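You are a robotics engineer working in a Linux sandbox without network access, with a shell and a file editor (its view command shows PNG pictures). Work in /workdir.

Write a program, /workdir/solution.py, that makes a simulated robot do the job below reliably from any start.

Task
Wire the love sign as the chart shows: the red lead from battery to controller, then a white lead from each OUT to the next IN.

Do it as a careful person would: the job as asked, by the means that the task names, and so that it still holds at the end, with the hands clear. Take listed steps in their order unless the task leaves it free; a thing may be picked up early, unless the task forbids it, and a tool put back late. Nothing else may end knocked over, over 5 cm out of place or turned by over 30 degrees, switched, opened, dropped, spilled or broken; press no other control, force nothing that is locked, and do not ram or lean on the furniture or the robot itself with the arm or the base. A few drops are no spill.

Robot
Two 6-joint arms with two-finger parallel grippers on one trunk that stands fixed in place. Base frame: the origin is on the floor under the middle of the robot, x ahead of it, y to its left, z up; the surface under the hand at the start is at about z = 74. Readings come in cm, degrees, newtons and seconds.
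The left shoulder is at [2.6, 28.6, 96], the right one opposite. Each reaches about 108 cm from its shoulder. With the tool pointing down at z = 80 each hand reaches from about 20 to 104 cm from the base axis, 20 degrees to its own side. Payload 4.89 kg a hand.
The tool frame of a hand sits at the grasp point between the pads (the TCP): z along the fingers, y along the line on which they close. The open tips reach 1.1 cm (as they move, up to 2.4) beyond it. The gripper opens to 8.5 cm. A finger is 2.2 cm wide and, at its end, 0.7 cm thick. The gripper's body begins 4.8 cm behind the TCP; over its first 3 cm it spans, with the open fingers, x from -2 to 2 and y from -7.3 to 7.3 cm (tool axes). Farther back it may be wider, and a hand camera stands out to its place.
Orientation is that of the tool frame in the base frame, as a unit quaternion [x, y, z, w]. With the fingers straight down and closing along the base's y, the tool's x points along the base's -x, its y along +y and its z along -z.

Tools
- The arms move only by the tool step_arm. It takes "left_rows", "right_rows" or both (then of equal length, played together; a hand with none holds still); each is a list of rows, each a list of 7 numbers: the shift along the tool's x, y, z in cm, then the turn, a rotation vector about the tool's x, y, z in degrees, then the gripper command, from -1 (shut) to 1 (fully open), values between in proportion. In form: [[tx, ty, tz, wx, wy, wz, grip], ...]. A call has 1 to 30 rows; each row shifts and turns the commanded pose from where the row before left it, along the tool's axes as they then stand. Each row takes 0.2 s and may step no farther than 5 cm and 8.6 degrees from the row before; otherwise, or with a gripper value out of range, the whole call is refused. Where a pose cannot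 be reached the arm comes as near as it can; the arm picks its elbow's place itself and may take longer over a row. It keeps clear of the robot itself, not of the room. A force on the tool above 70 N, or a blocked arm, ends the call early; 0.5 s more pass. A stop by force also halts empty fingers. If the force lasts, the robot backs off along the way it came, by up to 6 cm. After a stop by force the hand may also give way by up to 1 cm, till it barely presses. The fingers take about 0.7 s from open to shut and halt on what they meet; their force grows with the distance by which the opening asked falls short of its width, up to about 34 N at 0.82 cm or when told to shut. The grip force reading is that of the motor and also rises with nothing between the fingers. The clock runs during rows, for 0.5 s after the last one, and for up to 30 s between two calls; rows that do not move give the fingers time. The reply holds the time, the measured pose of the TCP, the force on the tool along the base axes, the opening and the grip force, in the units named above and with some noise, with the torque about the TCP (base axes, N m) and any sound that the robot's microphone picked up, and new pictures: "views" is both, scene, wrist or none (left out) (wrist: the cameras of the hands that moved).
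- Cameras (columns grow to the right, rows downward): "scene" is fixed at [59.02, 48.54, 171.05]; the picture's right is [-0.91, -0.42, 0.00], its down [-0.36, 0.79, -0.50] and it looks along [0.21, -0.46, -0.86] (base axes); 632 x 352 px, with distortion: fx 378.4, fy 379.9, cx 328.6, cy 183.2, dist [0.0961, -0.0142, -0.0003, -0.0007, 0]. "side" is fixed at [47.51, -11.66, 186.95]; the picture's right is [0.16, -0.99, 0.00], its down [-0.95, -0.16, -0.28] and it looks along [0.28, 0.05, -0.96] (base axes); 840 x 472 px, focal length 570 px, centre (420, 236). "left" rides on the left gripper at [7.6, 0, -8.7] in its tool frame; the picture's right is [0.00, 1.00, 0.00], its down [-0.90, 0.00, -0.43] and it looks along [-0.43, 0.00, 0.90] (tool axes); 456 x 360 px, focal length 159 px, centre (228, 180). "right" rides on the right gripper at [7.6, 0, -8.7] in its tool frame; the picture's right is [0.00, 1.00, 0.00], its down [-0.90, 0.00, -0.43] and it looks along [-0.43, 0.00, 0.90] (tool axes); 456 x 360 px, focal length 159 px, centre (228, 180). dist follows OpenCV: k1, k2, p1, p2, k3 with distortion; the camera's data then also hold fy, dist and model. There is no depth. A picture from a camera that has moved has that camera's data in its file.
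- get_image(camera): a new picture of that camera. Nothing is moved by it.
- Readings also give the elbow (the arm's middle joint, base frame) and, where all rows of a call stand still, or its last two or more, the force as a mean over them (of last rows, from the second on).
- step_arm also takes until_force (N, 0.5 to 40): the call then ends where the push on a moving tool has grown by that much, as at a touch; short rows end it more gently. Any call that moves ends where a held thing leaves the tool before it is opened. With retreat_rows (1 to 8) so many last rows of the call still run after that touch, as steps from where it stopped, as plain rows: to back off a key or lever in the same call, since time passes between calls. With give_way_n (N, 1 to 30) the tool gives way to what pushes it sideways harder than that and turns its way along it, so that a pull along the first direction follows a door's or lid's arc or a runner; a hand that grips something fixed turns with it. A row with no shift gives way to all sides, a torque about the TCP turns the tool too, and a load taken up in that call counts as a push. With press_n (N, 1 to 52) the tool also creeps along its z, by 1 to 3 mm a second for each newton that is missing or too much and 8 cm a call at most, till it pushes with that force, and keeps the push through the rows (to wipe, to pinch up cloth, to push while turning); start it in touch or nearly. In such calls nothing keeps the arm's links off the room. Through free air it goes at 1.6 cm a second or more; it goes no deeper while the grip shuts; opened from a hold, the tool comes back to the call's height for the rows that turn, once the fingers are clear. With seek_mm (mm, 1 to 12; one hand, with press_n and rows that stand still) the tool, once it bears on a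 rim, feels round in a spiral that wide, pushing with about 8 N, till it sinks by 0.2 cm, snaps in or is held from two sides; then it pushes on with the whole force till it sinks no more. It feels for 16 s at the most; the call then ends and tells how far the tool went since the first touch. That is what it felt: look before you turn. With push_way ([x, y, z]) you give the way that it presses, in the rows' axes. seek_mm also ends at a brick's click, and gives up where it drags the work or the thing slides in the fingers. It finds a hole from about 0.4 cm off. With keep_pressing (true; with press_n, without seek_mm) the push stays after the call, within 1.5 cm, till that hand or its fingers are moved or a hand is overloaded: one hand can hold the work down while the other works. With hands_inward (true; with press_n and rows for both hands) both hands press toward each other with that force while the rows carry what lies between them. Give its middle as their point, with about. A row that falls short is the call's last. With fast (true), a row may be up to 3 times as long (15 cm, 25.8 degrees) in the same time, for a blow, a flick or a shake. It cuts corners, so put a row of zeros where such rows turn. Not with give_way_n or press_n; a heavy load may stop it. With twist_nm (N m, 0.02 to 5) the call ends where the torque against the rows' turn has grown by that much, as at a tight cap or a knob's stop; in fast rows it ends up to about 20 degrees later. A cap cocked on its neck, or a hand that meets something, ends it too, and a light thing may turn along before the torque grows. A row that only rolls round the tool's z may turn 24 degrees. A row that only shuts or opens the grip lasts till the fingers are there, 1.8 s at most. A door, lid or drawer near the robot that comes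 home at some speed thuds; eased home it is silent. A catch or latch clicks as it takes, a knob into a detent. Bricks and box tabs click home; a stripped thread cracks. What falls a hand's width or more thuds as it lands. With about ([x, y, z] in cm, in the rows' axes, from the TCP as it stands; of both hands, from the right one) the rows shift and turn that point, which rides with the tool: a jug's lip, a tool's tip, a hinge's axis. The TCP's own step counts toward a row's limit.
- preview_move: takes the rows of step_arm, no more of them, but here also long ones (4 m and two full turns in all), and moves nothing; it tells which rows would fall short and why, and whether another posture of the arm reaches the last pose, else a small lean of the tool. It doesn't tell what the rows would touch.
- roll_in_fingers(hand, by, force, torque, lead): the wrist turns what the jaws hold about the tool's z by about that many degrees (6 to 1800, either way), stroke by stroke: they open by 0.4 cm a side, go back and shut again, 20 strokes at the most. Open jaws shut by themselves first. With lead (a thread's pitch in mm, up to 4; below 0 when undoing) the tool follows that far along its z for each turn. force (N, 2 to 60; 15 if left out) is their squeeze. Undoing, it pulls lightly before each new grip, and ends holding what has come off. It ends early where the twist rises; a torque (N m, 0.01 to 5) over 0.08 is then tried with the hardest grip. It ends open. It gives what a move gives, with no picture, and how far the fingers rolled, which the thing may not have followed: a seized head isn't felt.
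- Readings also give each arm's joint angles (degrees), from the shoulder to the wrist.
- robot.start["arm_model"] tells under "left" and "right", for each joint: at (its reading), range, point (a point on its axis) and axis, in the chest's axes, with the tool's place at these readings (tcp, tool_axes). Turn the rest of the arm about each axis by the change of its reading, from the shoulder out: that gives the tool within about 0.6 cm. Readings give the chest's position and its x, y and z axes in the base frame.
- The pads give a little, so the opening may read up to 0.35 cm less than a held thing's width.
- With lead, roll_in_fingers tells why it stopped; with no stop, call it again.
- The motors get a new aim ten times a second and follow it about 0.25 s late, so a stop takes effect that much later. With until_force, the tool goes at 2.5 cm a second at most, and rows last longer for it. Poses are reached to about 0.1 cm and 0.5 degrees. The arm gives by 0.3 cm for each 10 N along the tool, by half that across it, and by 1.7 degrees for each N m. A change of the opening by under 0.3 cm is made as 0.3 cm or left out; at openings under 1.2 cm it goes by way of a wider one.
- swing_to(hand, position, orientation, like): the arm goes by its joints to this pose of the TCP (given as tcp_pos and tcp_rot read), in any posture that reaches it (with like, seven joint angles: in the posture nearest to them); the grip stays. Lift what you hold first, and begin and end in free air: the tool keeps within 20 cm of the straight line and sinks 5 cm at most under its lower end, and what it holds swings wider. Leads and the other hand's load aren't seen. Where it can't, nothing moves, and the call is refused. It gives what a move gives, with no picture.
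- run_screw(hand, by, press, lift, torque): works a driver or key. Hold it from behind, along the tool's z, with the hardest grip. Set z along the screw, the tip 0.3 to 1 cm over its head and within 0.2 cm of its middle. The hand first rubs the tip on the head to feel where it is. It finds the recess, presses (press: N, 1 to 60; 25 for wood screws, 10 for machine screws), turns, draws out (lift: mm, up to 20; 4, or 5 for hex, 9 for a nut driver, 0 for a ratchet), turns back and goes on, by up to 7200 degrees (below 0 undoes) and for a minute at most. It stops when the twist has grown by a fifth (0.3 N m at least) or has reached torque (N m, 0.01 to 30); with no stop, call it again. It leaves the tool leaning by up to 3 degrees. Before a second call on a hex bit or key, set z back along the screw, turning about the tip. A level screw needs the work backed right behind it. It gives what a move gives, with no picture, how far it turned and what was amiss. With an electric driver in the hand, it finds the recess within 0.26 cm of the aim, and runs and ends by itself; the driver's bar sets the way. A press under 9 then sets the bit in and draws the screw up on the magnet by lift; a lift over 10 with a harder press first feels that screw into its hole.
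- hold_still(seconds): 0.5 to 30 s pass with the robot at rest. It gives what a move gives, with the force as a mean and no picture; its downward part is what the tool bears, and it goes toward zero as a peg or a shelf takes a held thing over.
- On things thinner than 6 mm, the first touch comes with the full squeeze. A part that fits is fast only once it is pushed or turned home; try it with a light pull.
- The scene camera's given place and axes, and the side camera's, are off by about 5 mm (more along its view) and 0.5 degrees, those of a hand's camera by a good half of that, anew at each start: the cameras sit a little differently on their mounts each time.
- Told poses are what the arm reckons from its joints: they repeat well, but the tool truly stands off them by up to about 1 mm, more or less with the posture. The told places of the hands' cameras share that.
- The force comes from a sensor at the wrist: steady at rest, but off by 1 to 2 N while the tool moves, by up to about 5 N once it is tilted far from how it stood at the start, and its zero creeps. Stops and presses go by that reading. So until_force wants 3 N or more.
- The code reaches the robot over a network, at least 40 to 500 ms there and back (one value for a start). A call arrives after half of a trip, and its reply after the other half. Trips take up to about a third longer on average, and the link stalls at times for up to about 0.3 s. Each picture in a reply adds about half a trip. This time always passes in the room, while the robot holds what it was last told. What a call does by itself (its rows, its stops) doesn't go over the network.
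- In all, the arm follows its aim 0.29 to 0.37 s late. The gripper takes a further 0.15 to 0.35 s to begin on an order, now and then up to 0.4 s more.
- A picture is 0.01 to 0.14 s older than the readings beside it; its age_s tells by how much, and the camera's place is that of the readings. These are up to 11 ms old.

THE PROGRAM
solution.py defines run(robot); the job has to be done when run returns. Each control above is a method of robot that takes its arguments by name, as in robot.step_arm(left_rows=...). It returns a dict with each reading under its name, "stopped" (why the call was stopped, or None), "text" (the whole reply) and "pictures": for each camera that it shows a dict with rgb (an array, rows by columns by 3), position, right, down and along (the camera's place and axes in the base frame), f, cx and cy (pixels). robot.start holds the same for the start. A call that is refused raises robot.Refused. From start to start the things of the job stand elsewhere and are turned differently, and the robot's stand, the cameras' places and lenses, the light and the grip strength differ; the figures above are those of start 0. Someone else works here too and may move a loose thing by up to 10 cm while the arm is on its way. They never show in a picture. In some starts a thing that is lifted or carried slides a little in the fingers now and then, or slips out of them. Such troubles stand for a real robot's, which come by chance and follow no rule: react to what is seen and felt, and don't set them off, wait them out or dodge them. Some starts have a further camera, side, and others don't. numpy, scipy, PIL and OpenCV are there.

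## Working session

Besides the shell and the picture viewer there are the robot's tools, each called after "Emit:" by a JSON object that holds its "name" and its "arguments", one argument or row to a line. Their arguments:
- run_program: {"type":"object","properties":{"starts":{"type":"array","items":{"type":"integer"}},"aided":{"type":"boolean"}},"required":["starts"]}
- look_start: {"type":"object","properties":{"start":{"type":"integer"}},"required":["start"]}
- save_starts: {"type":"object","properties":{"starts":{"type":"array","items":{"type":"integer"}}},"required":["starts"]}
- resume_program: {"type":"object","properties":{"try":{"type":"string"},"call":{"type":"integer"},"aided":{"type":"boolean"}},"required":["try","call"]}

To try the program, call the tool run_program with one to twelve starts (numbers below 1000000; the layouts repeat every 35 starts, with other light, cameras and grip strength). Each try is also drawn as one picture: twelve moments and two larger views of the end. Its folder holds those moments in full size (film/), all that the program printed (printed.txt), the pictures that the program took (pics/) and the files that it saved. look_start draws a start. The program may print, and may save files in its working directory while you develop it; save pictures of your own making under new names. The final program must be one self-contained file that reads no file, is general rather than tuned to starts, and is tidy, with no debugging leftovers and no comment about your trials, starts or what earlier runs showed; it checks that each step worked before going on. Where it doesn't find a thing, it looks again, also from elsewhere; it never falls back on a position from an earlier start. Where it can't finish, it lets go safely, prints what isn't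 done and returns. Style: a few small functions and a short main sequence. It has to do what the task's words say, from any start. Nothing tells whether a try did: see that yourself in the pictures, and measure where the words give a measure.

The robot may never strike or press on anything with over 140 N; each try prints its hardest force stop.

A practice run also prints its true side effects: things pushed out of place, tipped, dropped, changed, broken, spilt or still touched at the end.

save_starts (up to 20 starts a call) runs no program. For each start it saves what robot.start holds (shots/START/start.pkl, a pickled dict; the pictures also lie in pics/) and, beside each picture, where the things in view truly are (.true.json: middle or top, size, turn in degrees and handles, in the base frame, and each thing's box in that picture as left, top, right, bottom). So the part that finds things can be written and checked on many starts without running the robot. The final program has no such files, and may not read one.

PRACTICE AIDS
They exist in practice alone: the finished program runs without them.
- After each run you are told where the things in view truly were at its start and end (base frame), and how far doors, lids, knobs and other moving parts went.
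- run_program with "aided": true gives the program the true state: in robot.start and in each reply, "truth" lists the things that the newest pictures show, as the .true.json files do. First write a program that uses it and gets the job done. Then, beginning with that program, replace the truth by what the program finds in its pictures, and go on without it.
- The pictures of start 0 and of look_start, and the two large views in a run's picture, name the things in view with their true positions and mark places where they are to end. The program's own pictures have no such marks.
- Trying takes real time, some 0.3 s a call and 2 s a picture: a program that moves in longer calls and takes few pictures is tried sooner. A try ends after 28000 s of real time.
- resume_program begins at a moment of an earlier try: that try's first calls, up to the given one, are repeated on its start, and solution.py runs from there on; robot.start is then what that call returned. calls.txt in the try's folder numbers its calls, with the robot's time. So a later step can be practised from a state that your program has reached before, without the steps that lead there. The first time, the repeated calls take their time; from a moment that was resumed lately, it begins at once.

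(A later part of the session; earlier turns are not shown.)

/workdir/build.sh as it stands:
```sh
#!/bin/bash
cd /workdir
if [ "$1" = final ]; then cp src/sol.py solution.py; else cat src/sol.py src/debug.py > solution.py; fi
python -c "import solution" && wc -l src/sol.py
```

Emit:
{"name": "run_program", "arguments": {
  "starts": [700037,700032,700014,700026,700018,700033,700015,700031,434039,700005]
}}

```text
start 700037: the program ran to its end; ended at 715 s after 358 calls; force stops 0; side effects: none; picture: runs/046_start700037/film.png
truly, at the start (base frame, cm): red lead middle [79.9, 25.1, 74.4]; red plug middle [76.7, 39.6, 74.7], turned 10.0 degrees; red plug middle [82.0, 10.3, 74.7], turned -170.0 degrees; white lead middle [74.2, 12.1, 74.4]; white plug middle [75.1, 26.9, 74.7], turned 4.0 degrees; white plug middle [71.4, -2.6, 74.7], turned 164.0 degrees; white lead middle [64.1, 18.8, 74.3]; white plug middle [66.1, 33.6, 74.7], turned -10.0 degrees; white plug middle [61.1, 4.2, 74.7], turned 170.0 degrees; white lead middle [69.2, -20.8, 74.4]; white plug middle [65.5, -6.3, 74.7], turned -164.0 degrees; white plug middle [73.8, -35.0, 74.7], turned 16.0 degrees; white lead middle [72.8, -26.9, 74.3]; white plug middle [72.6, -11.9, 74.7], turned -1.0 degrees; white plug middle [72.0, -41.8, 74.7], turned 179.0 degrees; sign battery middle [89.2, 27.5, 76.6], turned -90.0 degrees
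truly, at the end (base frame, cm): red lead middle [75.1, 20.8, 75.8]; red plug middle [83.5, 24.2, 76.3], turned -90.0 degrees; red plug middle [83.5, 17.7, 76.3], turned -90.0 degrees; white lead middle [75.3, -4.7, 75.1]; white plug middle [83.5, -1.8, 76.2], turned -79.0 degrees; white plug middle [83.5, -8.3, 76.3], turned -90.0 degrees; white lead middle [75.3, 7.9, 75.2]; white plug middle [83.5, 11.2, 76.3], turned -86.0 degrees; white plug middle [83.5, 4.7, 76.3], turned -90.0 degrees; white lead middle [75.4, -18.1, 75.1]; white plug middle [83.5, -14.7, 76.3], turned 92.0 degrees; white plug middle [83.5, -21.3, 76.3], turned -91.0 degrees; white lead middle [75.3, -31.1, 75.1]; white plug middle [83.5, -34.6, 76.3], turned 90.0 degrees; white plug middle [83.5, -27.8, 76.2], turned -95.0 degrees
[715] END sim 715 s real 342 s calls 358

start 700032: the program ran to its end; ended at 713 s after 351 calls; force stops 0; side effects: none; picture: runs/046_start700032/film.png
truly, at the start (base frame, cm): red lead middle [82.0, 21.7, 74.4]; red plug middle [78.3, 36.1, 74.7], turned 13.0 degrees; red plug middle [84.8, 7.0, 74.7], turned -167.0 degrees; white lead middle [74.1, 16.0, 74.4]; white plug middle [74.3, 30.9, 74.7], turned -179.0 degrees; white plug middle [75.0, 1.1, 74.7], turned 1.0 degrees; white lead middle [70.0, 2.9, 74.3]; white plug middle [70.8, 17.8, 74.7], turned -5.0 degrees; white plug middle [68.3, -11.9, 74.7], turned 175.0 degrees; white lead middle [79.1, -37.7, 74.5]; white plug middle [70.8, -25.7, 74.7], turned -127.0 degrees; white plug middle [82.9, -51.9, 74.7], turned 6.0 degrees; white lead middle [79.4, -27.0, 74.3]; white plug middle [79.6, -12.1, 74.7], turned -3.0 degrees; white plug middle [78.1, -41.9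, 74.7], turned 177.0 degrees; neon v letter middle [94.3, -29.5, 82.1], turned -90.0 degrees
truly, at the end (base frame, cm): red lead middle [80.3, 16.0, 75.2]; red plug middle [88.5, 19.5, 76.3], turned -89.0 degrees; red plug middle [88.5, 12.7, 76.3], turned -90.0 degrees; white lead middle [80.3, 3.1, 75.1]; white plug middle [88.5, 6.2, 76.2], turned 83.0 degrees; white plug middle [88.5, -0.3, 76.3], turned -103.0 degrees; white lead middle [80.5, -24.1, 75.1]; white plug middle [88.5, -26.3, 76.3], turned 92.0 degrees; white plug middle [88.5, -19.8, 76.2], turned -96.0 degrees; white lead middle [80.2, -35.9, 75.4]; white plug middle [88.5, -39.3, 76.3], turned 90.0 degrees; white plug middle [88.5, -32.8, 76.3], turned 90.0 degrees; white lead middle [80.3, -10.5, 75.1]; white plug middle [88.5, -13.3, 76.3], turned 92.0 degrees; white plug middle [88.5, -6.8, 76.3], turned -94.0 degrees
[713] END sim 713 s real 335 s calls 351

start 700014: the program ran to its end; ended at 713 s after 352 calls; force stops 0; side effects: none; picture: runs/046_start700014/film.png
truly, at the start (base frame, cm): red lead middle [80.2, 11.3, 74.4]; red plug middle [80.5, 26.2, 74.7], turned -8.0 degrees; red plug middle [81.3, -3.6, 74.7], turned -168.0 degrees; white lead middle [75.4, 22.9, 74.5]; white plug middle [72.2, 37.3, 74.7], turned 7.0 degrees; white plug middle [81.3, 9.2, 74.7], turned -157.0 degrees; white lead middle [73.7, 28.0, 74.3]; white plug middle [79.6, 41.7, 74.7], turned -22.0 degrees; white plug middle [67.0, 14.6, 74.7], turned 158.0 degrees; white lead middle [62.4, -15.7, 74.4]; white plug middle [65.3, -1.1, 74.7], turned 171.0 degrees; white plug middle [60.5, -30.5, 74.7], turned -9.0 degrees; white lead middle [64.7, -22.8, 74.3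]; white plug middle [65.3, -7.9, 74.7], turned -4.0 degrees; white plug middle [63.0, -37.7, 74.7], turned 176.0 degrees; sign battery middle [89.2, 27.9, 76.6], turned -90.0 degrees
truly, at the end (base frame, cm): red lead middle [75.3, 20.9, 75.2]; red plug middle [83.5, 24.6, 76.3], turned -90.0 degrees; red plug middle [83.5, 17.7, 76.3], turned -90.0 degrees; white lead middle [75.4, -4.7, 75.2]; white plug middle [83.5, -1.8, 76.3], turned -89.0 degrees; white plug middle [83.5, -8.3, 76.3], turned -90.0 degrees; white lead middle [75.3, 8.0, 75.1]; white plug middle [83.5, 4.7, 76.3], turned 89.0 degrees; white plug middle [83.5, 11.2, 76.3], turned -90.0 degrees; white lead middle [75.2, -17.8, 75.3]; white plug middle [83.5, -21.3, 76.3], turned 90.0 degrees; white plug middle [83.5, -14.8, 76.3], turned 86.0 degrees; white lead middle [75.4, -31.5, 75.2]; white plug middle [83.5, -35.2, 76.3], turned 94.0 degrees; white plug middle [83.5, -27.8, 76.3], turned -89.0 degrees
[713] END sim 713 s real 346 s calls 352

start 700026: the program ran to its end; ended at 743 s after 362 calls; force stops 0; side effects: none; picture: runs/046_start700026/film.png
truly, at the start (base frame, cm): red lead middle [80.1, 20.8, 74.4]; red plug middle [77.4, 35.5, 74.7], turned 8.0 degrees; red plug middle [81.8, 6.0, 74.7], turned -172.0 degrees; white lead middle [68.3, 17.4, 74.5]; white plug middle [62.1, 30.8, 74.7], turned -141.0 degrees; white plug middle [71.2, 2.8, 74.7], turned 3.0 degrees; white lead middle [68.8, 31.2, 74.3]; white plug middle [72.6, 45.7, 74.7], turned -16.0 degrees; white plug middle [64.2, 17.0, 74.7], turned 164.0 degrees; white lead middle [77.8, -26.2, 74.4]; white plug middle [80.0, -11.5, 74.7], turned 173.0 degrees; white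 plug middle [76.5, -41.1, 74.7], turned -7.0 degrees; white lead middle [63.9, -21.6, 74.3]; white plug middle [59.5, -7.4, 74.7], turned 16.0 degrees; white plug middle [67.4, -36.1, 74.7], turned -165.0 degrees; neon e letter middle [89.3, -32.5, 82.2], turned -90.0 degrees
truly, at the end (base frame, cm): red lead middle [75.2, 25.8, 75.1]; red plug middle [83.5, 29.3, 76.3], turned -87.0 degrees; red plug middle [83.5, 22.7, 76.2], turned -92.0 degrees; white lead middle [75.4, 0.4, 75.2]; white plug middle [83.5, 3.3, 76.3], turned 97.0 degrees; white plug middle [83.5, -3.2, 76.3], turned -89.0 degrees; white lead middle [75.3, 13.0, 75.1]; white plug middle [83.5, 9.7, 76.3], turned 87.0 degrees; white plug middle [83.5, 16.3, 76.2], turned -96.0 degrees; white lead middle [75.3, -25.6, 75.3]; white plug middle [83.5, -29.2, 76.3], turned 90.0 degrees; white plug middle [83.5, -22.7, 76.3], turned 90.0 degrees; white lead middle [75.3, -12.9, 75.1]; white plug middle [83.5, -16.2, 76.3], turned 89.0 degrees; white plug middle [83.5, -9.7, 76.3], turned -91.0 degrees
[743] END sim 743 s real 352 s calls 362

start 700018: the program ran to its end; ended at 766 s after 378 calls; force stops 0; side effects: none; picture: runs/046_start700018/film.png
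truly, at the start (base frame, cm): red lead middle [77.5, 2.2, 74.4]; red plug middle [72.6, 16.2, 74.7], turned 17.0 degrees; red plug middle [81.4, -12.3, 74.7], turned -163.0 degrees; white lead middle [76.8, 25.1, 74.4]; white plug middle [72.7, 39.4, 74.7], turned -162.0 degrees; white plug middle [81.8, 11.0, 74.7], turned 18.0 degrees; white lead middle [63.5, 15.5, 74.3]; white plug middle [60.0, 30.0, 74.7], turned 11.0 degrees; white plug middle [65.9, 0.7, 74.7], turned -169.0 degrees; white lead middle [68.7, -23.7, 74.4]; white plug middle [72.3, -9.2, 74.7], turned 168.0 degrees; white plug middle [66.0, -38.4, 74.7], turned -12.0 degrees; white lead middle [60.7, -24.4, 74.3]; white plug middle [60.6, -9.5, 74.7], turned -2.0 degrees; white plug middle [59.8, -39.3, 74.7], turned 178.0 degrees; sign battery middle [88.4, 23.0, 76.6], turned -92.0 degrees
truly, at the end (base frame, cm): red lead middle [75.2, 16.2, 75.4]; red plug middle [83.5, 19.8, 76.4], turned -100.0 degrees; red plug middle [83.5, 12.7, 76.3], turned -91.0 degrees; white lead middle [75.4, 3.2, 75.1]; white plug middle [83.5, 6.2, 76.3], turned 88.0 degrees; white plug middle [83.5, -0.3, 76.3], turned -95.0 degrees; white lead middle [75.5, -11.0, 75.3]; white plug middle [83.5, -6.8, 76.3], turned -89.0 degrees; white plug middle [83.5, -13.3, 76.3], turned -90.0 degrees; white lead middle [75.3, -22.9, 75.1]; white plug middle [83.5, -26.3, 76.3], turned -89.0 degrees; white plug middle [83.5, -19.8, 76.3], turned -90.0 degrees; white lead middle [75.3, -36.0, 75.1]; white plug middle [83.5, -39.3, 76.3], turned 90.0 degrees; white plug middle [83.5, -32.8, 76.3], turned -89.0 degrees
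[766] END sim 766 s real 354 s calls 378

start 700033: the program ran to its end; ended at 709 s after 349 calls; force stops 0; side effects: none; picture: runs/046_start700033/film.png
truly, at the start (base frame, cm): red lead middle [81.0, 15.3, 74.4]; red plug middle [78.1, 29.9, 74.7], turned 9.0 degrees; red plug middle [83.0, 0.5, 74.7], turned -170.0 degrees; white lead middle [78.0, 33.5, 74.4]; white plug middle [83.3, 47.4, 74.7], turned 161.0 degrees; white plug middle [73.8, 19.2, 74.7], turned -18.0 degrees; white lead middle [68.9, 24.6, 74.3]; white plug middle [66.9, 39.4, 74.7], turned 6.0 degrees; white plug middle [69.9, 9.7, 74.7], turned -174.0 degrees; white lead middle [79.1, -21.0, 74.4]; white plug middle [78.8, -6.1, 74.7], turned -177.0 degrees; white plug middle [80.4, -35.9, 74.7], turned 3.0 degrees; white lead middle [74.1, -22.6, 74.3]; white plug middle [73.4, -7.7, 74.7], turned 1.0 degrees; white plug middle [73.8, -37.5, 74.7], turned -179.0 degrees; sign battery middle [92.4, 32.9, 76.6], turned -93.0 degrees
truly, at the end (base frame, cm): red lead middle [80.4, 25.9, 75.2]; red plug middle [88.5, 22.7, 76.3], turned 93.0 degrees; red plug middle [88.5, 29.7, 76.3], turned -89.0 degrees; white lead middle [80.3, 13.2, 75.2]; white plug middle [88.5, 9.7, 76.3], turned 89.0 degrees; white plug middle [88.5, 16.2, 76.3], turned 90.0 degrees; white lead middle [80.3, 0.0, 75.2]; white plug middle [88.5, 3.2, 76.2], turned -82.0 degrees; white plug middle [88.5, -3.2, 76.3], turned -90.0 degrees; white lead middle [80.3, -26.1, 75.3]; white plug middle [88.5, -29.8, 76.3], turned 90.0 degrees; white plug middle [88.5, -22.8, 76.3], turned 88.0 degrees; white lead middle [80.3, -13.2, 75.2]; white plug middle [88.5, -16.3, 76.3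], turned 91.0 degrees; white plug middle [88.5, -9.7, 76.3], turned -90.0 degrees
[709] END sim 709 s real 341 s calls 349

start 700015: the program ran to its end; ended at 724 s after 344 calls; force stops 0; side effects: none; picture: runs/046_start700015/film.png
truly, at the start (base frame, cm): red lead middle [76.0, 12.8, 74.4]; red plug middle [74.6, 27.6, 74.7], turned 3.0 degrees; red plug middle [76.3, -2.1, 74.7], turned -177.0 degrees; white lead middle [78.9, 30.9, 74.4]; white plug middle [77.6, 45.7, 74.7], turned -173.0 degrees; white plug middle [81.3, 16.1, 74.7], turned 7.0 degrees; white lead middle [63.3, 15.8, 74.3]; white plug middle [66.0, 30.5, 74.7], turned -12.0 degrees; white plug middle [59.7, 1.3, 74.7], turned 168.0 degrees; white lead middle [65.4, -23.1, 74.4]; white plug middle [66.1, -8.2, 74.7], turned 179.0 degrees; white plug middle [65.7, -38.0, 74.7], turned -1.0 degrees; white lead middle [77.2, -23.8, 74.3]; white plug middle [73.8, -9.2, 74.7], turned 11.0 degrees; white plug middle [79.5, -38.6, 74.7], turned -169.0 degrees; neon v letter middle [89.3, -24.5, 82.1], turned -90.0 degrees
truly, at the end (base frame, cm): red lead middle [75.3, 21.6, 75.4]; red plug middle [83.5, 25.5, 76.4], turned -102.0 degrees; red plug middle [83.5, 17.7, 76.3], turned -91.0 degrees; white lead middle [75.3, 8.3, 75.1]; white plug middle [83.5, 11.2, 76.3], turned 85.0 degrees; white plug middle [83.5, 4.8, 76.3], turned -94.0 degrees; white lead middle [75.3, -5.2, 75.2]; white plug middle [83.5, -1.7, 76.3], turned -89.0 degrees; white plug middle [83.5, -8.2, 76.3], turned -90.0 degrees; white lead middle [75.2, -17.9, 75.3]; white plug middle [83.5, -21.2, 76.3], turned 90.0 degrees; white plug middle [83.5, -14.7, 76.3], turned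 90.0 degrees; white lead middle [75.3, -31.0, 75.1]; white plug middle [83.5, -34.5, 76.3], turned 90.0 degrees; white plug middle [83.5, -27.7, 76.3], turned -90.0 degrees
[724] END sim 724 s real 340 s calls 344

start 700031: the program ran to its end; ended at 709 s after 344 calls; force stops 0; side effects: none; picture: runs/046_start700031/film.png
truly, at the start (base frame, cm): red lead middle [81.6, 12.9, 74.4]; red plug middle [82.0, 27.9, 74.7], turned -3.0 degrees; red plug middle [80.2, -1.9, 74.7], turned 177.0 degrees; white lead middle [73.1, 23.5, 74.4]; white plug middle [74.5, 38.4, 74.7], turned 177.0 degrees; white plug middle [72.8, 8.6, 74.7], turned -3.0 degrees; white lead middle [65.3, 12.7, 74.3]; white plug middle [63.7, 27.5, 74.7], turned 4.0 degrees; white plug middle [66.0, -2.2, 74.7], turned -176.0 degrees; white lead middle [70.4, -24.9, 74.4]; white plug middle [76.9, -11.5, 74.7], turned 156.0 degrees; white plug middle [64.8, -38.8, 74.7], turned -24.0 degrees; white lead middle [59.2, -18.1, 74.3]; white plug middle [59.4, -3.2, 74.7], turned -3.0 degrees; white plug middle [58.0, -33.0, 74.7], turned 177.0 degrees; sign battery middle [89.2, 27.5, 76.6], turned -90.0 degrees
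truly, at the end (base frame, cm): red lead middle [75.4, 20.8, 75.1]; red plug middle [83.5, 17.8, 76.3], turned 86.0 degrees; red plug middle [83.5, 24.3, 76.3], turned -95.0 degrees; white lead middle [75.4, 8.5, 75.1]; white plug middle [83.5, 11.3, 76.3], turned 86.0 degrees; white plug middle [83.5, 4.8, 76.3], turned -91.0 degrees; white lead middle [75.3, -4.8, 75.2]; white plug middle [83.5, -1.7, 76.3], turned -90.0 degrees; white plug middle [83.5, -8.2, 76.3], turned -91.0 degrees; white lead middle [75.3, -30.9, 75.1]; white plug middle [83.5, -35.1, 76.3], turned 86.0 degrees; white plug middle [83.5, -27.7, 76.3], turned -90.0 degrees; white lead middle [75.4, -18.3, 75.1]; white plug middle [83.5, -21.2, 76.3], turned 82.0 degrees; white plug middle [83.5, -14.7, 76.3], turned -90.0 degrees
[709] END sim 709 s real 333 s calls 344

start 434039: the program ran to its end; ended at 714 s after 360 calls; force stops 0; side effects: none; picture: runs/046_start434039/film.png
truly, at the start (base frame, cm): red lead middle [73.6, 10.6, 74.4]; red plug middle [74.7, 25.5, 74.7], turned -8.0 degrees; red plug middle [71.4, -4.1, 74.7], turned 174.0 degrees; white lead middle [75.4, 18.5, 74.3]; white plug middle [72.8, 33.2, 74.7], turned -168.0 degrees; white plug middle [79.1, 4.0, 74.7], turned 12.0 degrees; white lead middle [66.9, 8.6, 74.3]; white plug middle [66.5, 23.6, 74.7], turned 0.0 degrees; white plug middle [66.3, -6.3, 74.7], turned 180.0 degrees; white lead middle [80.2, -33.0, 74.3]; white plug middle [81.9, -18.2, 74.7], turned 176.0 degrees; white plug middle [79.6, -47.9, 74.7], turned -4.0 degrees; white lead middle [79.1, -22.1, 74.3]; white plug middle [78.2, -7.2, 74.7], turned 1.0 degrees; white plug middle [79.0, -37.0, 74.7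], turned -179.0 degrees
truly, at the end (base frame, cm): red lead middle [75.4, 20.9, 75.2]; red plug middle [83.5, 17.7, 76.3], turned 89.0 degrees; red plug middle [83.5, 24.3, 76.3], turned -90.0 degrees; white lead middle [75.4, 8.4, 75.1]; white plug middle [83.5, 11.3, 76.3], turned 84.0 degrees; white plug middle [83.5, 4.8, 76.3], turned -90.0 degrees; white lead middle [75.3, -4.8, 75.2]; white plug middle [83.5, -1.7, 76.3], turned -91.0 degrees; white plug middle [83.5, -8.2, 76.3], turned -90.0 degrees; white lead middle [75.3, -30.8, 75.3]; white plug middle [83.5, -34.5, 76.3], turned 92.0 degrees; white plug middle [83.5, -27.7, 76.3], turned 93.0 degrees; white lead middle [75.3, -18.0, 75.1]; white plug middle [83.5, -21.2, 76.3], turned 91.0 degrees; white plug middle [83.5, -14.7, 76.3], turned -90.0 degrees
[714] END sim 714 s real 337 s calls 360

start 700005: the program ran to its end; ended at 809 s after 347 calls; force stops 0; side effects: none; picture: runs/046_start700005/film.png
truly, at the start (base frame, cm): red lead middle [79.5, 15.9, 74.4]; red plug middle [76.6, 30.5, 74.7], turned 9.0 degrees; red plug middle [81.3, 1.0, 74.7], turned -171.0 degrees; white lead middle [71.9, 20.3, 74.4]; white plug middle [72.1, 35.2, 74.7], turned -179.0 degrees; white plug middle [72.6, 5.4, 74.7], turned 1.0 degrees; white lead middle [64.4, 27.7, 74.3]; white plug middle [65.8, 42.6, 74.7], turned -7.0 degrees; white plug middle [62.0, 13.0, 74.7], turned 173.0 degrees; white lead middle [76.3, -26.6, 74.4]; white plug middle [79.1, -11.9, 74.7], turned 171.0 degrees; white plug middle [74.4, -41.4, 74.7], turned -9.0 degrees; white lead middle [66.1, -18.1, 74.3]; white plug middle [68.2, -3.3, 74.7], turned -10.0 degrees; white plug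 middle [63.0, -32.7, 74.7], turned 170.0 degrees
truly, at the end (base frame, cm): red lead middle [75.2, 26.0, 75.2]; red plug middle [83.5, 29.6, 76.3], turned -89.0 degrees; red plug middle [83.5, 22.8, 76.3], turned -91.0 degrees; white lead middle [75.4, 13.3, 75.1]; white plug middle [83.5, 16.3, 76.3], turned 88.0 degrees; white plug middle [83.5, 9.8, 76.3], turned -93.0 degrees; white lead middle [75.3, 0.1, 75.2]; white plug middle [83.5, 3.3, 76.3], turned -88.0 degrees; white plug middle [83.5, -3.2, 76.3], turned -90.0 degrees; white lead middle [75.3, -26.0, 75.2]; white plug middle [83.5, -30.1, 76.3], turned 88.0 degrees; white plug middle [83.5, -22.7, 76.3], turned 91.0 degrees; white lead middle [75.3, -12.9, 75.1]; white plug middle [83.5, -16.2, 76.3], turned 60.0 degrees; white plug middle [83.5, -9.7, 76.3], turned -92.0 degrees
[808] END sim 808 s real 351 s calls 347
```

```bash
cd /workdir && ./build.sh final && cmp solution.py src/sol.py && echo same && wc -l solution.py && python -m py_compile solution.py && grep -n -i -E "open\(|pickle|imwrite|debug|truth|start [0-9]|trial" solution.py; ls runs | tail -5
```

```text
872 src/sol.py
same
872 solution.py
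046_start700026
046_start700031
046_start700032
046_start700033
046_start700037
```

```bash
cd /workdir && sed -n 1,440p solution.py
```

```text
"""Wire the love sign: the red lead from battery to controller, then a white lead from each OUT to the next IN.

The hand cameras find the sockets, the plugs and the run of each cord. A lead is lifted by one plug, laid out
straight and clicked into an OUT; its cord is then followed to the other plug, which is clicked into the next IN.
Lengths are in cm, angles in degrees, forces in newtons.
"""
from collections import namedtuple
from functools import partial
from itertools import product

import cv2
import numpy as np
from scipy.optimize import least_squares
from scipy.spatial.transform import Rotation

# The sign and its leads.
BOXES = ("battery", "controller", "l", "o", "v", "e")
NOMINAL_TABLE = 74.0
BOX_WIDTH, BOX_HEIGHT, LETTER_SETBACK, LETTER_HEIGHT = 11.8, 5.2, 6.0, 24.0
SOCKET_HEIGHT, SOCKET_PITCH, RING_RADIUS = 2.2, 6.5, 1.0
PLUG_RADIUS, PLUG_HALF, PIN_LENGTH, PLUG_TAIL, HOME_DEPTH = 0.7, 1.5, 1.0, 2.5, 2.1
CORD_RADIUS, CORD_LENGTH, LOOP_DEPTH = 0.22, 25.0, 17.0

# The arms; the gripper's and the hand camera's corners are in tool axes, from the point between the fingertips.
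ARM_LENGTH, ARM_OFFSET, WRIST_LINK, WRIST_TO_TCP = 79.5, 13.3, 10.0, 24.2
FULL_OPENING, NARROW_OPENING, GRIP_DEPTH = 8.5, 2.4, 1.85
FINGER_OUTLINE = ((2.0, 0.6), (2.4, -4.0), (4.0, -4.4), (4.6, -5.6))
GRIPPER_CORNERS = np.array([(x, side * y, z) for x in (-1.3, 1.3) for side in (-1, 1) for y, z in FINGER_OUTLINE]
                           + [(10.5, -2.5, -10.0), (10.5, 2.5, -10.0)])

# Handling; a grip is the range of openings that it may read.
PLUG_GRIP, CORD_GRIP = (1.15, 1.6), (0.1, 0.43)
LEAN, HOLD_BACK, PLUG_SAG = 5.0, 0.35, 0.12
HANG_HEIGHT, LANDING_DISTANCE = 34.0, 24.7
ATTEMPTS = 14

# Looking; a view of a socket is the hand's place in front of it, to its left and above it, and the hand's lean.
CLOSE_VIEWS = ((4.5, -5.5, 5.0, LEAN), (4.5, 5.5, 5.0, LEAN), (5.5, -3.5, 6.0, 30.0))
WIDE_VIEWS = ((15.0, -5.0, 9.0, 30.0), (15.0, 9.0, 9.0, 30.0), (15.0, -14.0, 9.0, 30.0))
CLOSE_RANGE, PIXEL, CORD_STEP = 26.0, 0.125, 0.5
UP = np.array([0.0, 0.0, 1.0])

Plug = namedtuple("Plug", "point yaw score")
Ring = namedtuple("Ring", "point red pixel outline")
Lead = namedtuple("Lead", "plug path far clutter")
Hold = namedtuple("Hold", "hand point yaw roll back lead")


class Setback(Exception):
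    """A step did not work."""


def heading(yaw):
    yaw = np.radians(yaw)
    return np.stack([np.cos(yaw), np.sin(yaw), 0 * yaw], -1)


def bearing(vector):
    return np.degrees(np.arctan2(vector[..., 1], vector[..., 0]))


def wrap(angle):
    return (angle + 180.0) % 360.0 - 180.0


def gap(a, b):
    return np.linalg.norm((a - b)[..., :2], axis=-1)


def placed(offsets, point, yaw):
    """Points given as (ahead, left) of a place on the table, in the base frame."""
    return point + offsets[..., :1] * heading(yaw) + offsets[..., 1:2] * heading(yaw + 90.0)


def lattice(ahead, left):
    return np.array(list(product(ahead, left)), float)


def grip_point(plug):
    return plug.point - HOLD_BACK * heading(plug.yaw)


def tail_point(plug):
    return plug.point - PLUG_TAIL * heading(plug.yaw)


# ---------------------------------------------------------------- seeing

class Camera:
    """A hand camera's picture, with its pose corrected by the mount's error."""

    def __init__(self, picture, mount):
        axes = np.array([picture["right"], picture["down"], picture["along"]], float)
        self.picture, self.rgb = picture, picture["rgb"]
        self.position = np.asarray(picture["position"], float) + mount[:3] @ axes
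        self.axes = Rotation.from_rotvec(mount[3:], degrees=True).as_matrix() @ axes
        self.f, self.centre = picture["f"], np.array([picture["cx"], picture["cy"]]) - 0.5

    def project(self, points):
        local = (points - self.position) @ self.axes.T
        return self.centre + self.f * local[..., :2] / np.maximum(local[..., 2:], 1e-3)

    def meet(self, pixels, point, normal):
        rays = ((pixels - self.centre) / self.f) @ self.axes[:2] + self.axes[2]
        return self.position + rays * ((point - self.position) @ normal / (rays @ normal))[..., None]


def on_face(camera, outline, point, facing):
    """An outline in a picture as it lies on an upright face through a point: to the left and up."""
    edge = camera.meet(outline, point, heading(facing))
    return np.c_[edge @ heading(facing + 90.0), edge[:, 2]].astype(np.float32)


def ring_centre(camera, outline, level, facing):
    """The middle of an outline, if it is a circle of a socket ring's size on an upright face."""
    rough = camera.meet(outline.mean(0), level * UP, UP)
    if not 0 < (rough - camera.position) @ camera.axes[2] < 60:
        return None
    flat = on_face(camera, outline, rough, facing)
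    middle, sizes, _ = cv2.fitEllipse(flat)
    if min(sizes) < 1.6 * RING_RADIUS or max(sizes) > 2.6 * RING_RADIUS:
        return None
    if abs(cv2.contourArea(flat) / (np.pi * sizes[0] * sizes[1] / 4) - 1) > 0.03:
        return None
    return (rough @ heading(facing)) * heading(facing) + middle[0] * heading(facing + 90.0) + middle[1] * UP


def ring_skew(camera, ring, facing):
    """How far a ring's face is turned: the turn at which its outline comes out roundest."""
    turns = np.arange(-40.0, 41.0)
    sizes = np.array([cv2.fitEllipse(on_face(camera, ring.outline, ring.point, facing + turn))[1] for turn in turns])
    return turns[(sizes.max(1) / sizes.min(1)).argmin()]


def find_rings(camera, level, facing=0.0):
    """The empty sockets in a picture: bright rings with a dark hole, at the given height."""
    zoom, found, outlines, rings = 3, [], [], []
    bright = cv2.resize(camera.rgb[..., 0], None, fx=zoom, fy=zoom, interpolation=cv2.INTER_CUBIC)
    for threshold in range(55, 200, 15):
        contours, tree = cv2.findContours((bright > threshold).astype(np.uint8), cv2.RETR_CCOMP, cv2.CHAIN_APPROX_NONE)
        for contour, (_, _, child, parent) in zip(contours, tree[0] if contours else []):
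            if parent >= 0 or child < 0 or not 30 < len(contour) < 500:
                continue
            if not 0.02 < cv2.contourArea(contours[child]) / cv2.contourArea(contour) < 0.2:
                continue
            outline = (contour[:, 0] + 0.5) / zoom - 0.5
            centre = ring_centre(camera, outline, level, facing)
            if centre is not None:
                u, v = np.round(0.65 * outline + 0.35 * outline.mean(0)).astype(int).T
                colour = np.median(camera.rgb[v, u], 0)
                found.append([*camera.project(centre), colour[1] < 0.7 * colour[0], len(outlines)])
                outlines.append(outline)
    found = np.array(found)
    while len(found):
        same = gap(found, found[0]) < 3
        pixel, red = np.median(found[same, :2], 0), found[same, 2].mean() > 0.5
        outline = outlines[int(found[same][same.sum() // 2, 3])]
        rings.append(Ring(camera.meet(pixel, level * UP, UP), red, pixel, outline))
        found = found[~same]
    return rings


class Row:
    """The line of the boxes' front faces, with the sockets in order from the battery's OUT on."""

    def __init__(self, sockets):
        self.sockets = np.array(sockets)
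        self.clicked, self.askew = np.zeros((2, len(sockets)), bool)
        inner = self.sockets[1:-1]
        self.facing = np.median([bearing(a - b) for a, b in zip(inner, inner[4:])]) - 90.0
        self.inward, self.left = heading(self.facing), heading(self.facing + 90.0)
        self.face = np.median(inner @ self.inward)
        self.level = np.median(inner[:, 2])
        self.table = self.level - SOCKET_HEIGHT

    def depth(self, points):
        return self.face - points @ self.inward

    def beside(self, points, margin):
        reach = (BOX_WIDTH + SOCKET_PITCH) / 2 + margin
        along = points @ self.left
        return (along < self.sockets[0] @ self.left + reach) & (along > self.sockets[-1] @ self.left - reach)

    def pinches(self, points):
        """Which points of a cord may lie under a box."""
        return (self.depth(points) < 0.5) & self.beside(points, 0.0)

    def hides(self, points, eye):
        share = self.depth(eye) / np.maximum(self.depth(eye) - self.depth(points), 1e-3)
        crossing = eye + (points - eye) * share[..., None]
        return (self.depth(points) < 0.1) & (self.beside(points, 0.5) | self.beside(crossing, 0.5))

    def seat(self, index):
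        return self.sockets[index] - PLUG_HALF * self.inward

    def locate(self, camera, index):
        """Take a socket's place from its ring, and from close by also how its box stands; false if it is not seen."""
        for ring in (ring for turn in (0, 20, -20) for ring in find_rings(camera, self.level, self.facing + turn)):
            nearest = np.abs((self.sockets - ring.point) @ self.left).argmin()
            if nearest == index and gap(ring.point, self.sockets[index]) < 12.0:
                self.sockets[index] = ring.point
                self.askew[index] |= self.depth(ring.point) > 0.8
                if np.linalg.norm(ring.point - camera.position) < CLOSE_RANGE:
                    self.askew[index] = self.depth(ring.point) > 0.6 or abs(ring_skew(camera, ring, self.facing)) > 5
                return True
        return False

    def seated(self, plug):
        aside = np.abs((self.sockets[self.clicked] - plug.point) @ self.left)
        return self.depth(plug.point) < 3.0 and abs(wrap(plug.yaw - self.facing)) < 45 and np.any(aside < 1.8)

    def among_loops(self, points):
        """Which points lie where the finished leads run."""
        middles = self.sockets.reshape(-1, 2, 3).mean(1)[self.clicked[::2] & self.clicked[1::2]]
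        aside = np.abs((points[..., None, :] - middles) @ self.left)
        return np.any(aside < 5.0, -1) & (self.depth(points) < LOOP_DEPTH)

    def blocks(self, points):
        depth, height = self.depth(points), points[..., 2] - self.table
        inside = (depth < 0.3) & (height < BOX_HEIGHT + 0.3) | (depth < -LETTER_SETBACK) & (height < LETTER_HEIGHT)
        return bool(np.any(inside & self.beside(points, 1.0)))


class Map:
    """The table seen from above: how strongly each spot looks like a red or a white lead."""

    def __init__(self, cameras, row, height=0.5):
        middle = row.sockets.mean(0)
        self.corner = np.array([middle[0] - 38.0, middle[1] - 72.0, row.table + height])
        spots = self.corner + PIXEL * np.moveaxis(np.mgrid[:int(52 / PIXEL), :int(144 / PIXEL), :1][..., 0], 0, -1)
        nearest = np.full(spots.shape[:2], np.inf)
        self.layers = {red: np.zeros(spots.shape[:2], np.float32) for red in (True, False)}
        for camera in cameras:
            pixels = camera.project(spots).astype(np.float32)
            above_fingers = (pixels > 0).all(-1) & (pixels < [camera.rgb.shape[1] - 1, camera.centre[1] + 12]).all(-1)
            distance = np.linalg.norm(spots - camera.position, axis=-1)
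            better = above_fingers & ~row.hides(spots, camera.position) & (distance < nearest)
            nearest[better] = distance[better]
            view = cv2.remap(camera.rgb, pixels, None, cv2.INTER_CUBIC, borderMode=cv2.BORDER_REPLICATE)
            for red, layer in self.contrast(view).items():
                self.layers[red][better] = layer[better]

    @staticmethod
    def contrast(view):
        ground = cv2.medianBlur(view, int(5.5 / PIXEL) | 1).astype(np.float32) + 1
        view = cv2.GaussianBlur(view.astype(np.float32), None, 0.6) + 1
        disc = cv2.getStructuringElement(cv2.MORPH_ELLIPSE, (int(3.0 / PIXEL) | 1,) * 2)
        # On a glaring table white is clipped, and a lead shows only against its own shadow.
        grey = np.maximum(np.minimum(ground[..., 1], 235), cv2.morphologyEx(view[..., 1], cv2.MORPH_OPEN, disc))
        white = (view[..., 1] - grey) / np.clip(252 - grey, 14, 0.27 * grey)
        red = ground[..., 1] / ground[..., 0] - view[..., 1] / view[..., 0]
        return {True: np.clip((red - 0.06) / 0.25, 0, 1), False: np.clip((white - 0.185) / 0.815, 0, 1)}

    def pixels(self, points):
        return ((points - self.corner)[..., 1::-1] / PIXEL).astype(np.float32)

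    def sample(self, layer, points):
        pixels = self.pixels(points)
        values = cv2.remap(layer, pixels.reshape(-1, *pixels.shape[-2:]), None, cv2.INTER_LINEAR)
        return values.reshape(pixels.shape[:-1])

    def lead(self, plug, path, far):
        """A lead, with a way to look up where all the others lie."""
        others, body = np.maximum(*self.layers.values()), lattice((-PLUG_HALF, PLUG_HALF), (0.0,))
        for points, width in [(path, 1.0)] + [(placed(body, end.point, end.yaw), 2.0) for end in (plug, far) if end]:
            cv2.polylines(others, [self.pixels(points).round().astype(np.int32)], False, 0, int(width / PIXEL))
        return Lead(plug, path, far, partial(self.sample, others))

    def fit_plug(self, layer, point, yaw):
        """Slide and turn the outline of a plug until it lies best on the layer."""
        spots = lattice(np.arange(-3.6, 3.7, 0.15), np.arange(-1.125, 1.2, 0.15))
        ahead, aside = spots[:, 0], np.abs(spots[:, 1])
        body = (np.abs(ahead) < PLUG_HALF) & (aside < PLUG_RADIUS)
        tail = (ahead < -PLUG_HALF) & (aside < np.where(ahead > -PLUG_TAIL, 0.3, CORD_RADIUS))
        pin = (ahead > PLUG_HALF) & (ahead < PLUG_HALF + PIN_LENGTH + 0.2) & (aside < 0.4)
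        weights = np.where(body | tail, 1.0, np.where(pin, 0.0, np.where(np.abs(ahead) > 2.4, -0.3, -0.7)))
        weights /= weights[weights > 0].sum()
        moves = np.array(list(product((0, -1, 1), repeat=3)), float)
        for size in (0.3, 0.3, 0.2, 0.2, 0.1, 0.1, 0.05, 0.05, 0.025):
            points, yaws = placed(size * moves, point, yaw), yaw + 30 * size * moves[:, 2]
            scores = self.sample(layer, placed(spots, points[:, None], yaws[:, None])) @ weights
            point, yaw = points[scores.argmax()], yaws[scores.argmax()]
        return Plug(point, wrap(yaw), scores.max())

    def plugs(self, red):
        layer = self.layers[red]
        disc = cv2.getStructuringElement(cv2.MORPH_ELLIPSE, (int(1.3 / PIXEL) | 1,) * 2).astype(np.float32)
        solid = cv2.GaussianBlur(cv2.filter2D(layer, -1, disc / disc.sum()), None, 0.4 / PIXEL)
        peaks = np.argwhere((solid > 0.55) & (solid == cv2.dilate(solid, disc.astype(np.uint8))))
        fits = [self.fit_plug(layer, self.corner + PIXEL * np.r_[peak, 0], yaw)
                for peak in peaks for yaw in np.arange(0.0, 360.0, 60.0)]
        plugs = []
        for fit in sorted(fits, key=lambda fit: -fit.score):
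            if fit.score > 0.62 and all(gap(fit.point, plug.point) > 1.3 for plug in plugs):
                plugs.append(fit)
        return plugs

    def trace(self, red, start, ends):
        """Follow the cord from one plug; gives its path and which of the other plugs it runs into, if any."""
        layer = cv2.GaussianBlur(self.layers[red], None, 0.1 / PIXEL)
        paths = tail_point(start)[None, None]
        yaws, costs = np.array([start.yaw + 180.0]), np.zeros(1)
        turns = np.array([0.0, -5.0, 5.0, -11.0, 11.0, -18.0, 18.0])
        options = []
        for count in range(1, int(1.15 * CORD_LENGTH / CORD_STEP)):
            yaws = (yaws[:, None] + turns).ravel()
            points = np.repeat(paths[:, -1], len(turns), 0) + CORD_STEP * heading(yaws)
            strength = self.sample(layer, points)
            costs = (costs[:, None] + (turns / 25) ** 2).ravel() + (1 - strength) ** 2
            order = np.argsort(costs)
            keys = np.round(points[order, :2] / 0.3) @ [1e6, 1e3] + np.round(yaws[order] % 360 / 10)
            keep = order[np.sort(np.unique(keys, return_index=True)[1])[:500]]
            paths = np.concatenate([paths[keep // len(turns)], points[keep, None]], 1)
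            yaws, costs = yaws[keep], costs[keep]
            if count == int(0.94 * CORD_LENGTH / CORD_STEP):
                visible = np.flatnonzero(self.sample(layer, paths[0]) > 0.4).max(initial=0)
                options.append((costs[0] + 5.0, paths[0, :visible + 1], None))
            for end in ends:
                miss = gap(paths[:, -1], tail_point(end))
                total = costs + (miss / 0.4) ** 2 + (wrap(yaws - end.yaw) / 25) ** 2
                total += ((count * CORD_STEP - CORD_LENGTH) / 1.5) ** 2
                options.append((total.min(), paths[total.argmin()], end))
        return min(options, key=lambda option: option[0])[1:]

    def follow(self, red, start, plugs):
        """Trace a cord, but believe only in a far plug whose own cord leads back."""
        end = start
        while True:
            plugs = [plug for plug in plugs if plug is not end]
            path, end = self.trace(red, start, plugs)
            if end is None or self.trace(red, end, [start] + [plug for plug in plugs if plug is not end])[1] is start:
                return path, end


def calibrate(pictures, level):
    """The camera mount's error and the sockets' height that agree best with the rings in all the pictures."""
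    rings, sights = [], []
    for number, picture in enumerate(pictures):
        camera = Camera(picture, np.zeros(6))
        for ring in find_rings(camera, level):
            if np.linalg.norm(ring.point - camera.position) < 32:
                same = [i for i, known in enumerate(rings) if gap(known.point, ring.point) < 2.5] or [len(rings)]
                rings += [ring] * (same[0] == len(rings))
                sights.append((number, same[0], ring.pixel))
    if len(sights) < len(rings) + 6:
        raise Setback("too few sockets are in sight")

    def misses(values):
        cameras, points = [Camera(picture, values[:6]) for picture in pictures], values[7:].reshape(-1, 3)
        pixels = [cameras[number].project(points[i]) - pixel for number, i, pixel in sights]
        return np.r_[np.ravel(pixels) / 0.25, values[:6] / 0.27, (points[:, 2] - values[6]) / 0.01]

    values = least_squares(misses, np.r_[np.zeros(6), level, np.ravel([r.point for r in rings])], loss="soft_l1").x
    return values[:6], values[6]


# ---------------------------------------------------------------- moving

class Hand:
    """One arm, steered by the point between its fingertips and the tool's yaw, forward lean and sideways roll."""

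    def __init__(self, robot, side):
        self.robot, self.side, self.reply = robot, side, robot.start
        self.sign = 1.0 if side == "left" else -1.0
        self.base = np.add(robot.start["chest position"], robot.start["arm_model"][side]["point"][0])
        self.home = self.base + [44.0, 13.0 * self.sign, 6.0]
        self.yaw, self.lean, self.roll, self.mount = 0.0, 0.0, 0.0, np.zeros(6)
        self.opening, self.widths, self.sounds = FULL_OPENING, None, ""

    def read(self, name):
        return np.array(self.reply[f"{self.side}_{name}"], float)

    @property
    def rotation(self):
        return Rotation.from_quat(self.read("tcp_rot"))

    @property
    def point(self):
        return self.read("tcp_pos") + self.rotation.apply(GRIP_DEPTH * UP)

    @property
    def clicked(self):
        return self.sounds.rfind("snap") > self.sounds.rfind("pop")

    def arm_plane(self, wrist):
        return bearing(wrist - self.base) + self.sign * np.degrees(np.arcsin(ARM_OFFSET / gap(wrist, self.base)))

    def posture(self, point, yaw, lean=LEAN, roll=0.0):
        """The tool's rotation at a pose, and how far it had to be tipped for the arm to reach."""
        tips = np.arange(0.0, 46.0)
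        rotations = (Rotation.from_rotvec(tips[:, None] * heading(self.arm_plane(point) - 90.0), degrees=True)
                     * Rotation.from_euler("ZXY", [yaw, roll, 180.0 - lean], degrees=True))
        fingers = rotations.apply(UP)
        wrists = point - (WRIST_TO_TCP + GRIP_DEPTH) * fingers
        links = np.cross(fingers, heading(self.arm_plane(wrists) + 90.0))
        spans = wrists - WRIST_LINK * links / np.linalg.norm(links, axis=1, keepdims=True) - self.base
        least = np.maximum(np.linalg.norm(spans, axis=1), np.hypot(ARM_LENGTH, ARM_OFFSET)).argmin()
        return rotations[least], tips[least]

    def reaches(self, point, yaw, roll=0.0):
        return self.posture(point, yaw, LEAN, roll)[1] == 0 and abs(wrap(yaw - self.arm_plane(point))) < 165

    def within_reach(self, point):
        """The point itself, or the nearest one toward the shoulder that the tipped hand can get to."""
        while self.posture(point, self.yaw)[1] > 35:
            point = point + heading(bearing(self.base - point))
        return point

    def rows_to(self, frames):
        position, rotation, rows = self.read("tcp_pos"), self.rotation, []
        for point, goal in frames:
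            shift = point - goal.apply(GRIP_DEPTH * UP) - position
            turn = (rotation.inv() * goal).as_rotvec(degrees=True)
            count = int(max(np.linalg.norm(shift) / 4.9, np.linalg.norm(turn) / 8.4)) + 1
            for _ in range(count):
                rows.append([*rotation.inv().apply(shift / count), *turn / count])
                rotation = rotation * Rotation.from_rotvec(turn / count, degrees=True)
            position = position + shift
        return rows

    def send(self, rows, **options):
        rows = [[*map(float, row), 2 * self.opening / FULL_OPENING - 1] for row in rows]
        for first in range(0, len(rows), 30):
            self.reply = self.robot.step_arm(**{f"{self.side}_rows": rows[first:first + 30]}, **options)
            self.sounds += str(self.reply.get("heard"))
            if self.reply["stopped"]:
                break

    def move(self, points, yaw=None, lean=LEAN, roll=0.0, pace=4.0, **options):
        """Go through the points, turning the tool on the way to the first; true unless stopped."""
        points, frames = np.atleast_2d(points), []
        plane = self.arm_plane(points[0])
        yaw = self.yaw if yaw is None else plane + wrap(yaw - plane)
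        poses = [np.r_[self.point, self.yaw, self.lean, self.roll]]
        poses += [np.r_[point, yaw, lean, roll] for point in points]
        for a, b in zip(poses, poses[1:]):
            count = int(max(np.linalg.norm((b - a)[:3]) / pace, np.linalg.norm((b - a)[3:]) / 7.5)) + 1
            frames += [(pose[:3], self.posture(pose[:3], *pose[3:])[0]) for pose in np.linspace(a, b, count + 1)[1:]]
        self.send(self.rows_to(frames) + [np.zeros(6)], **options)
        self.yaw, self.lean, self.roll = yaw, lean, roll
```

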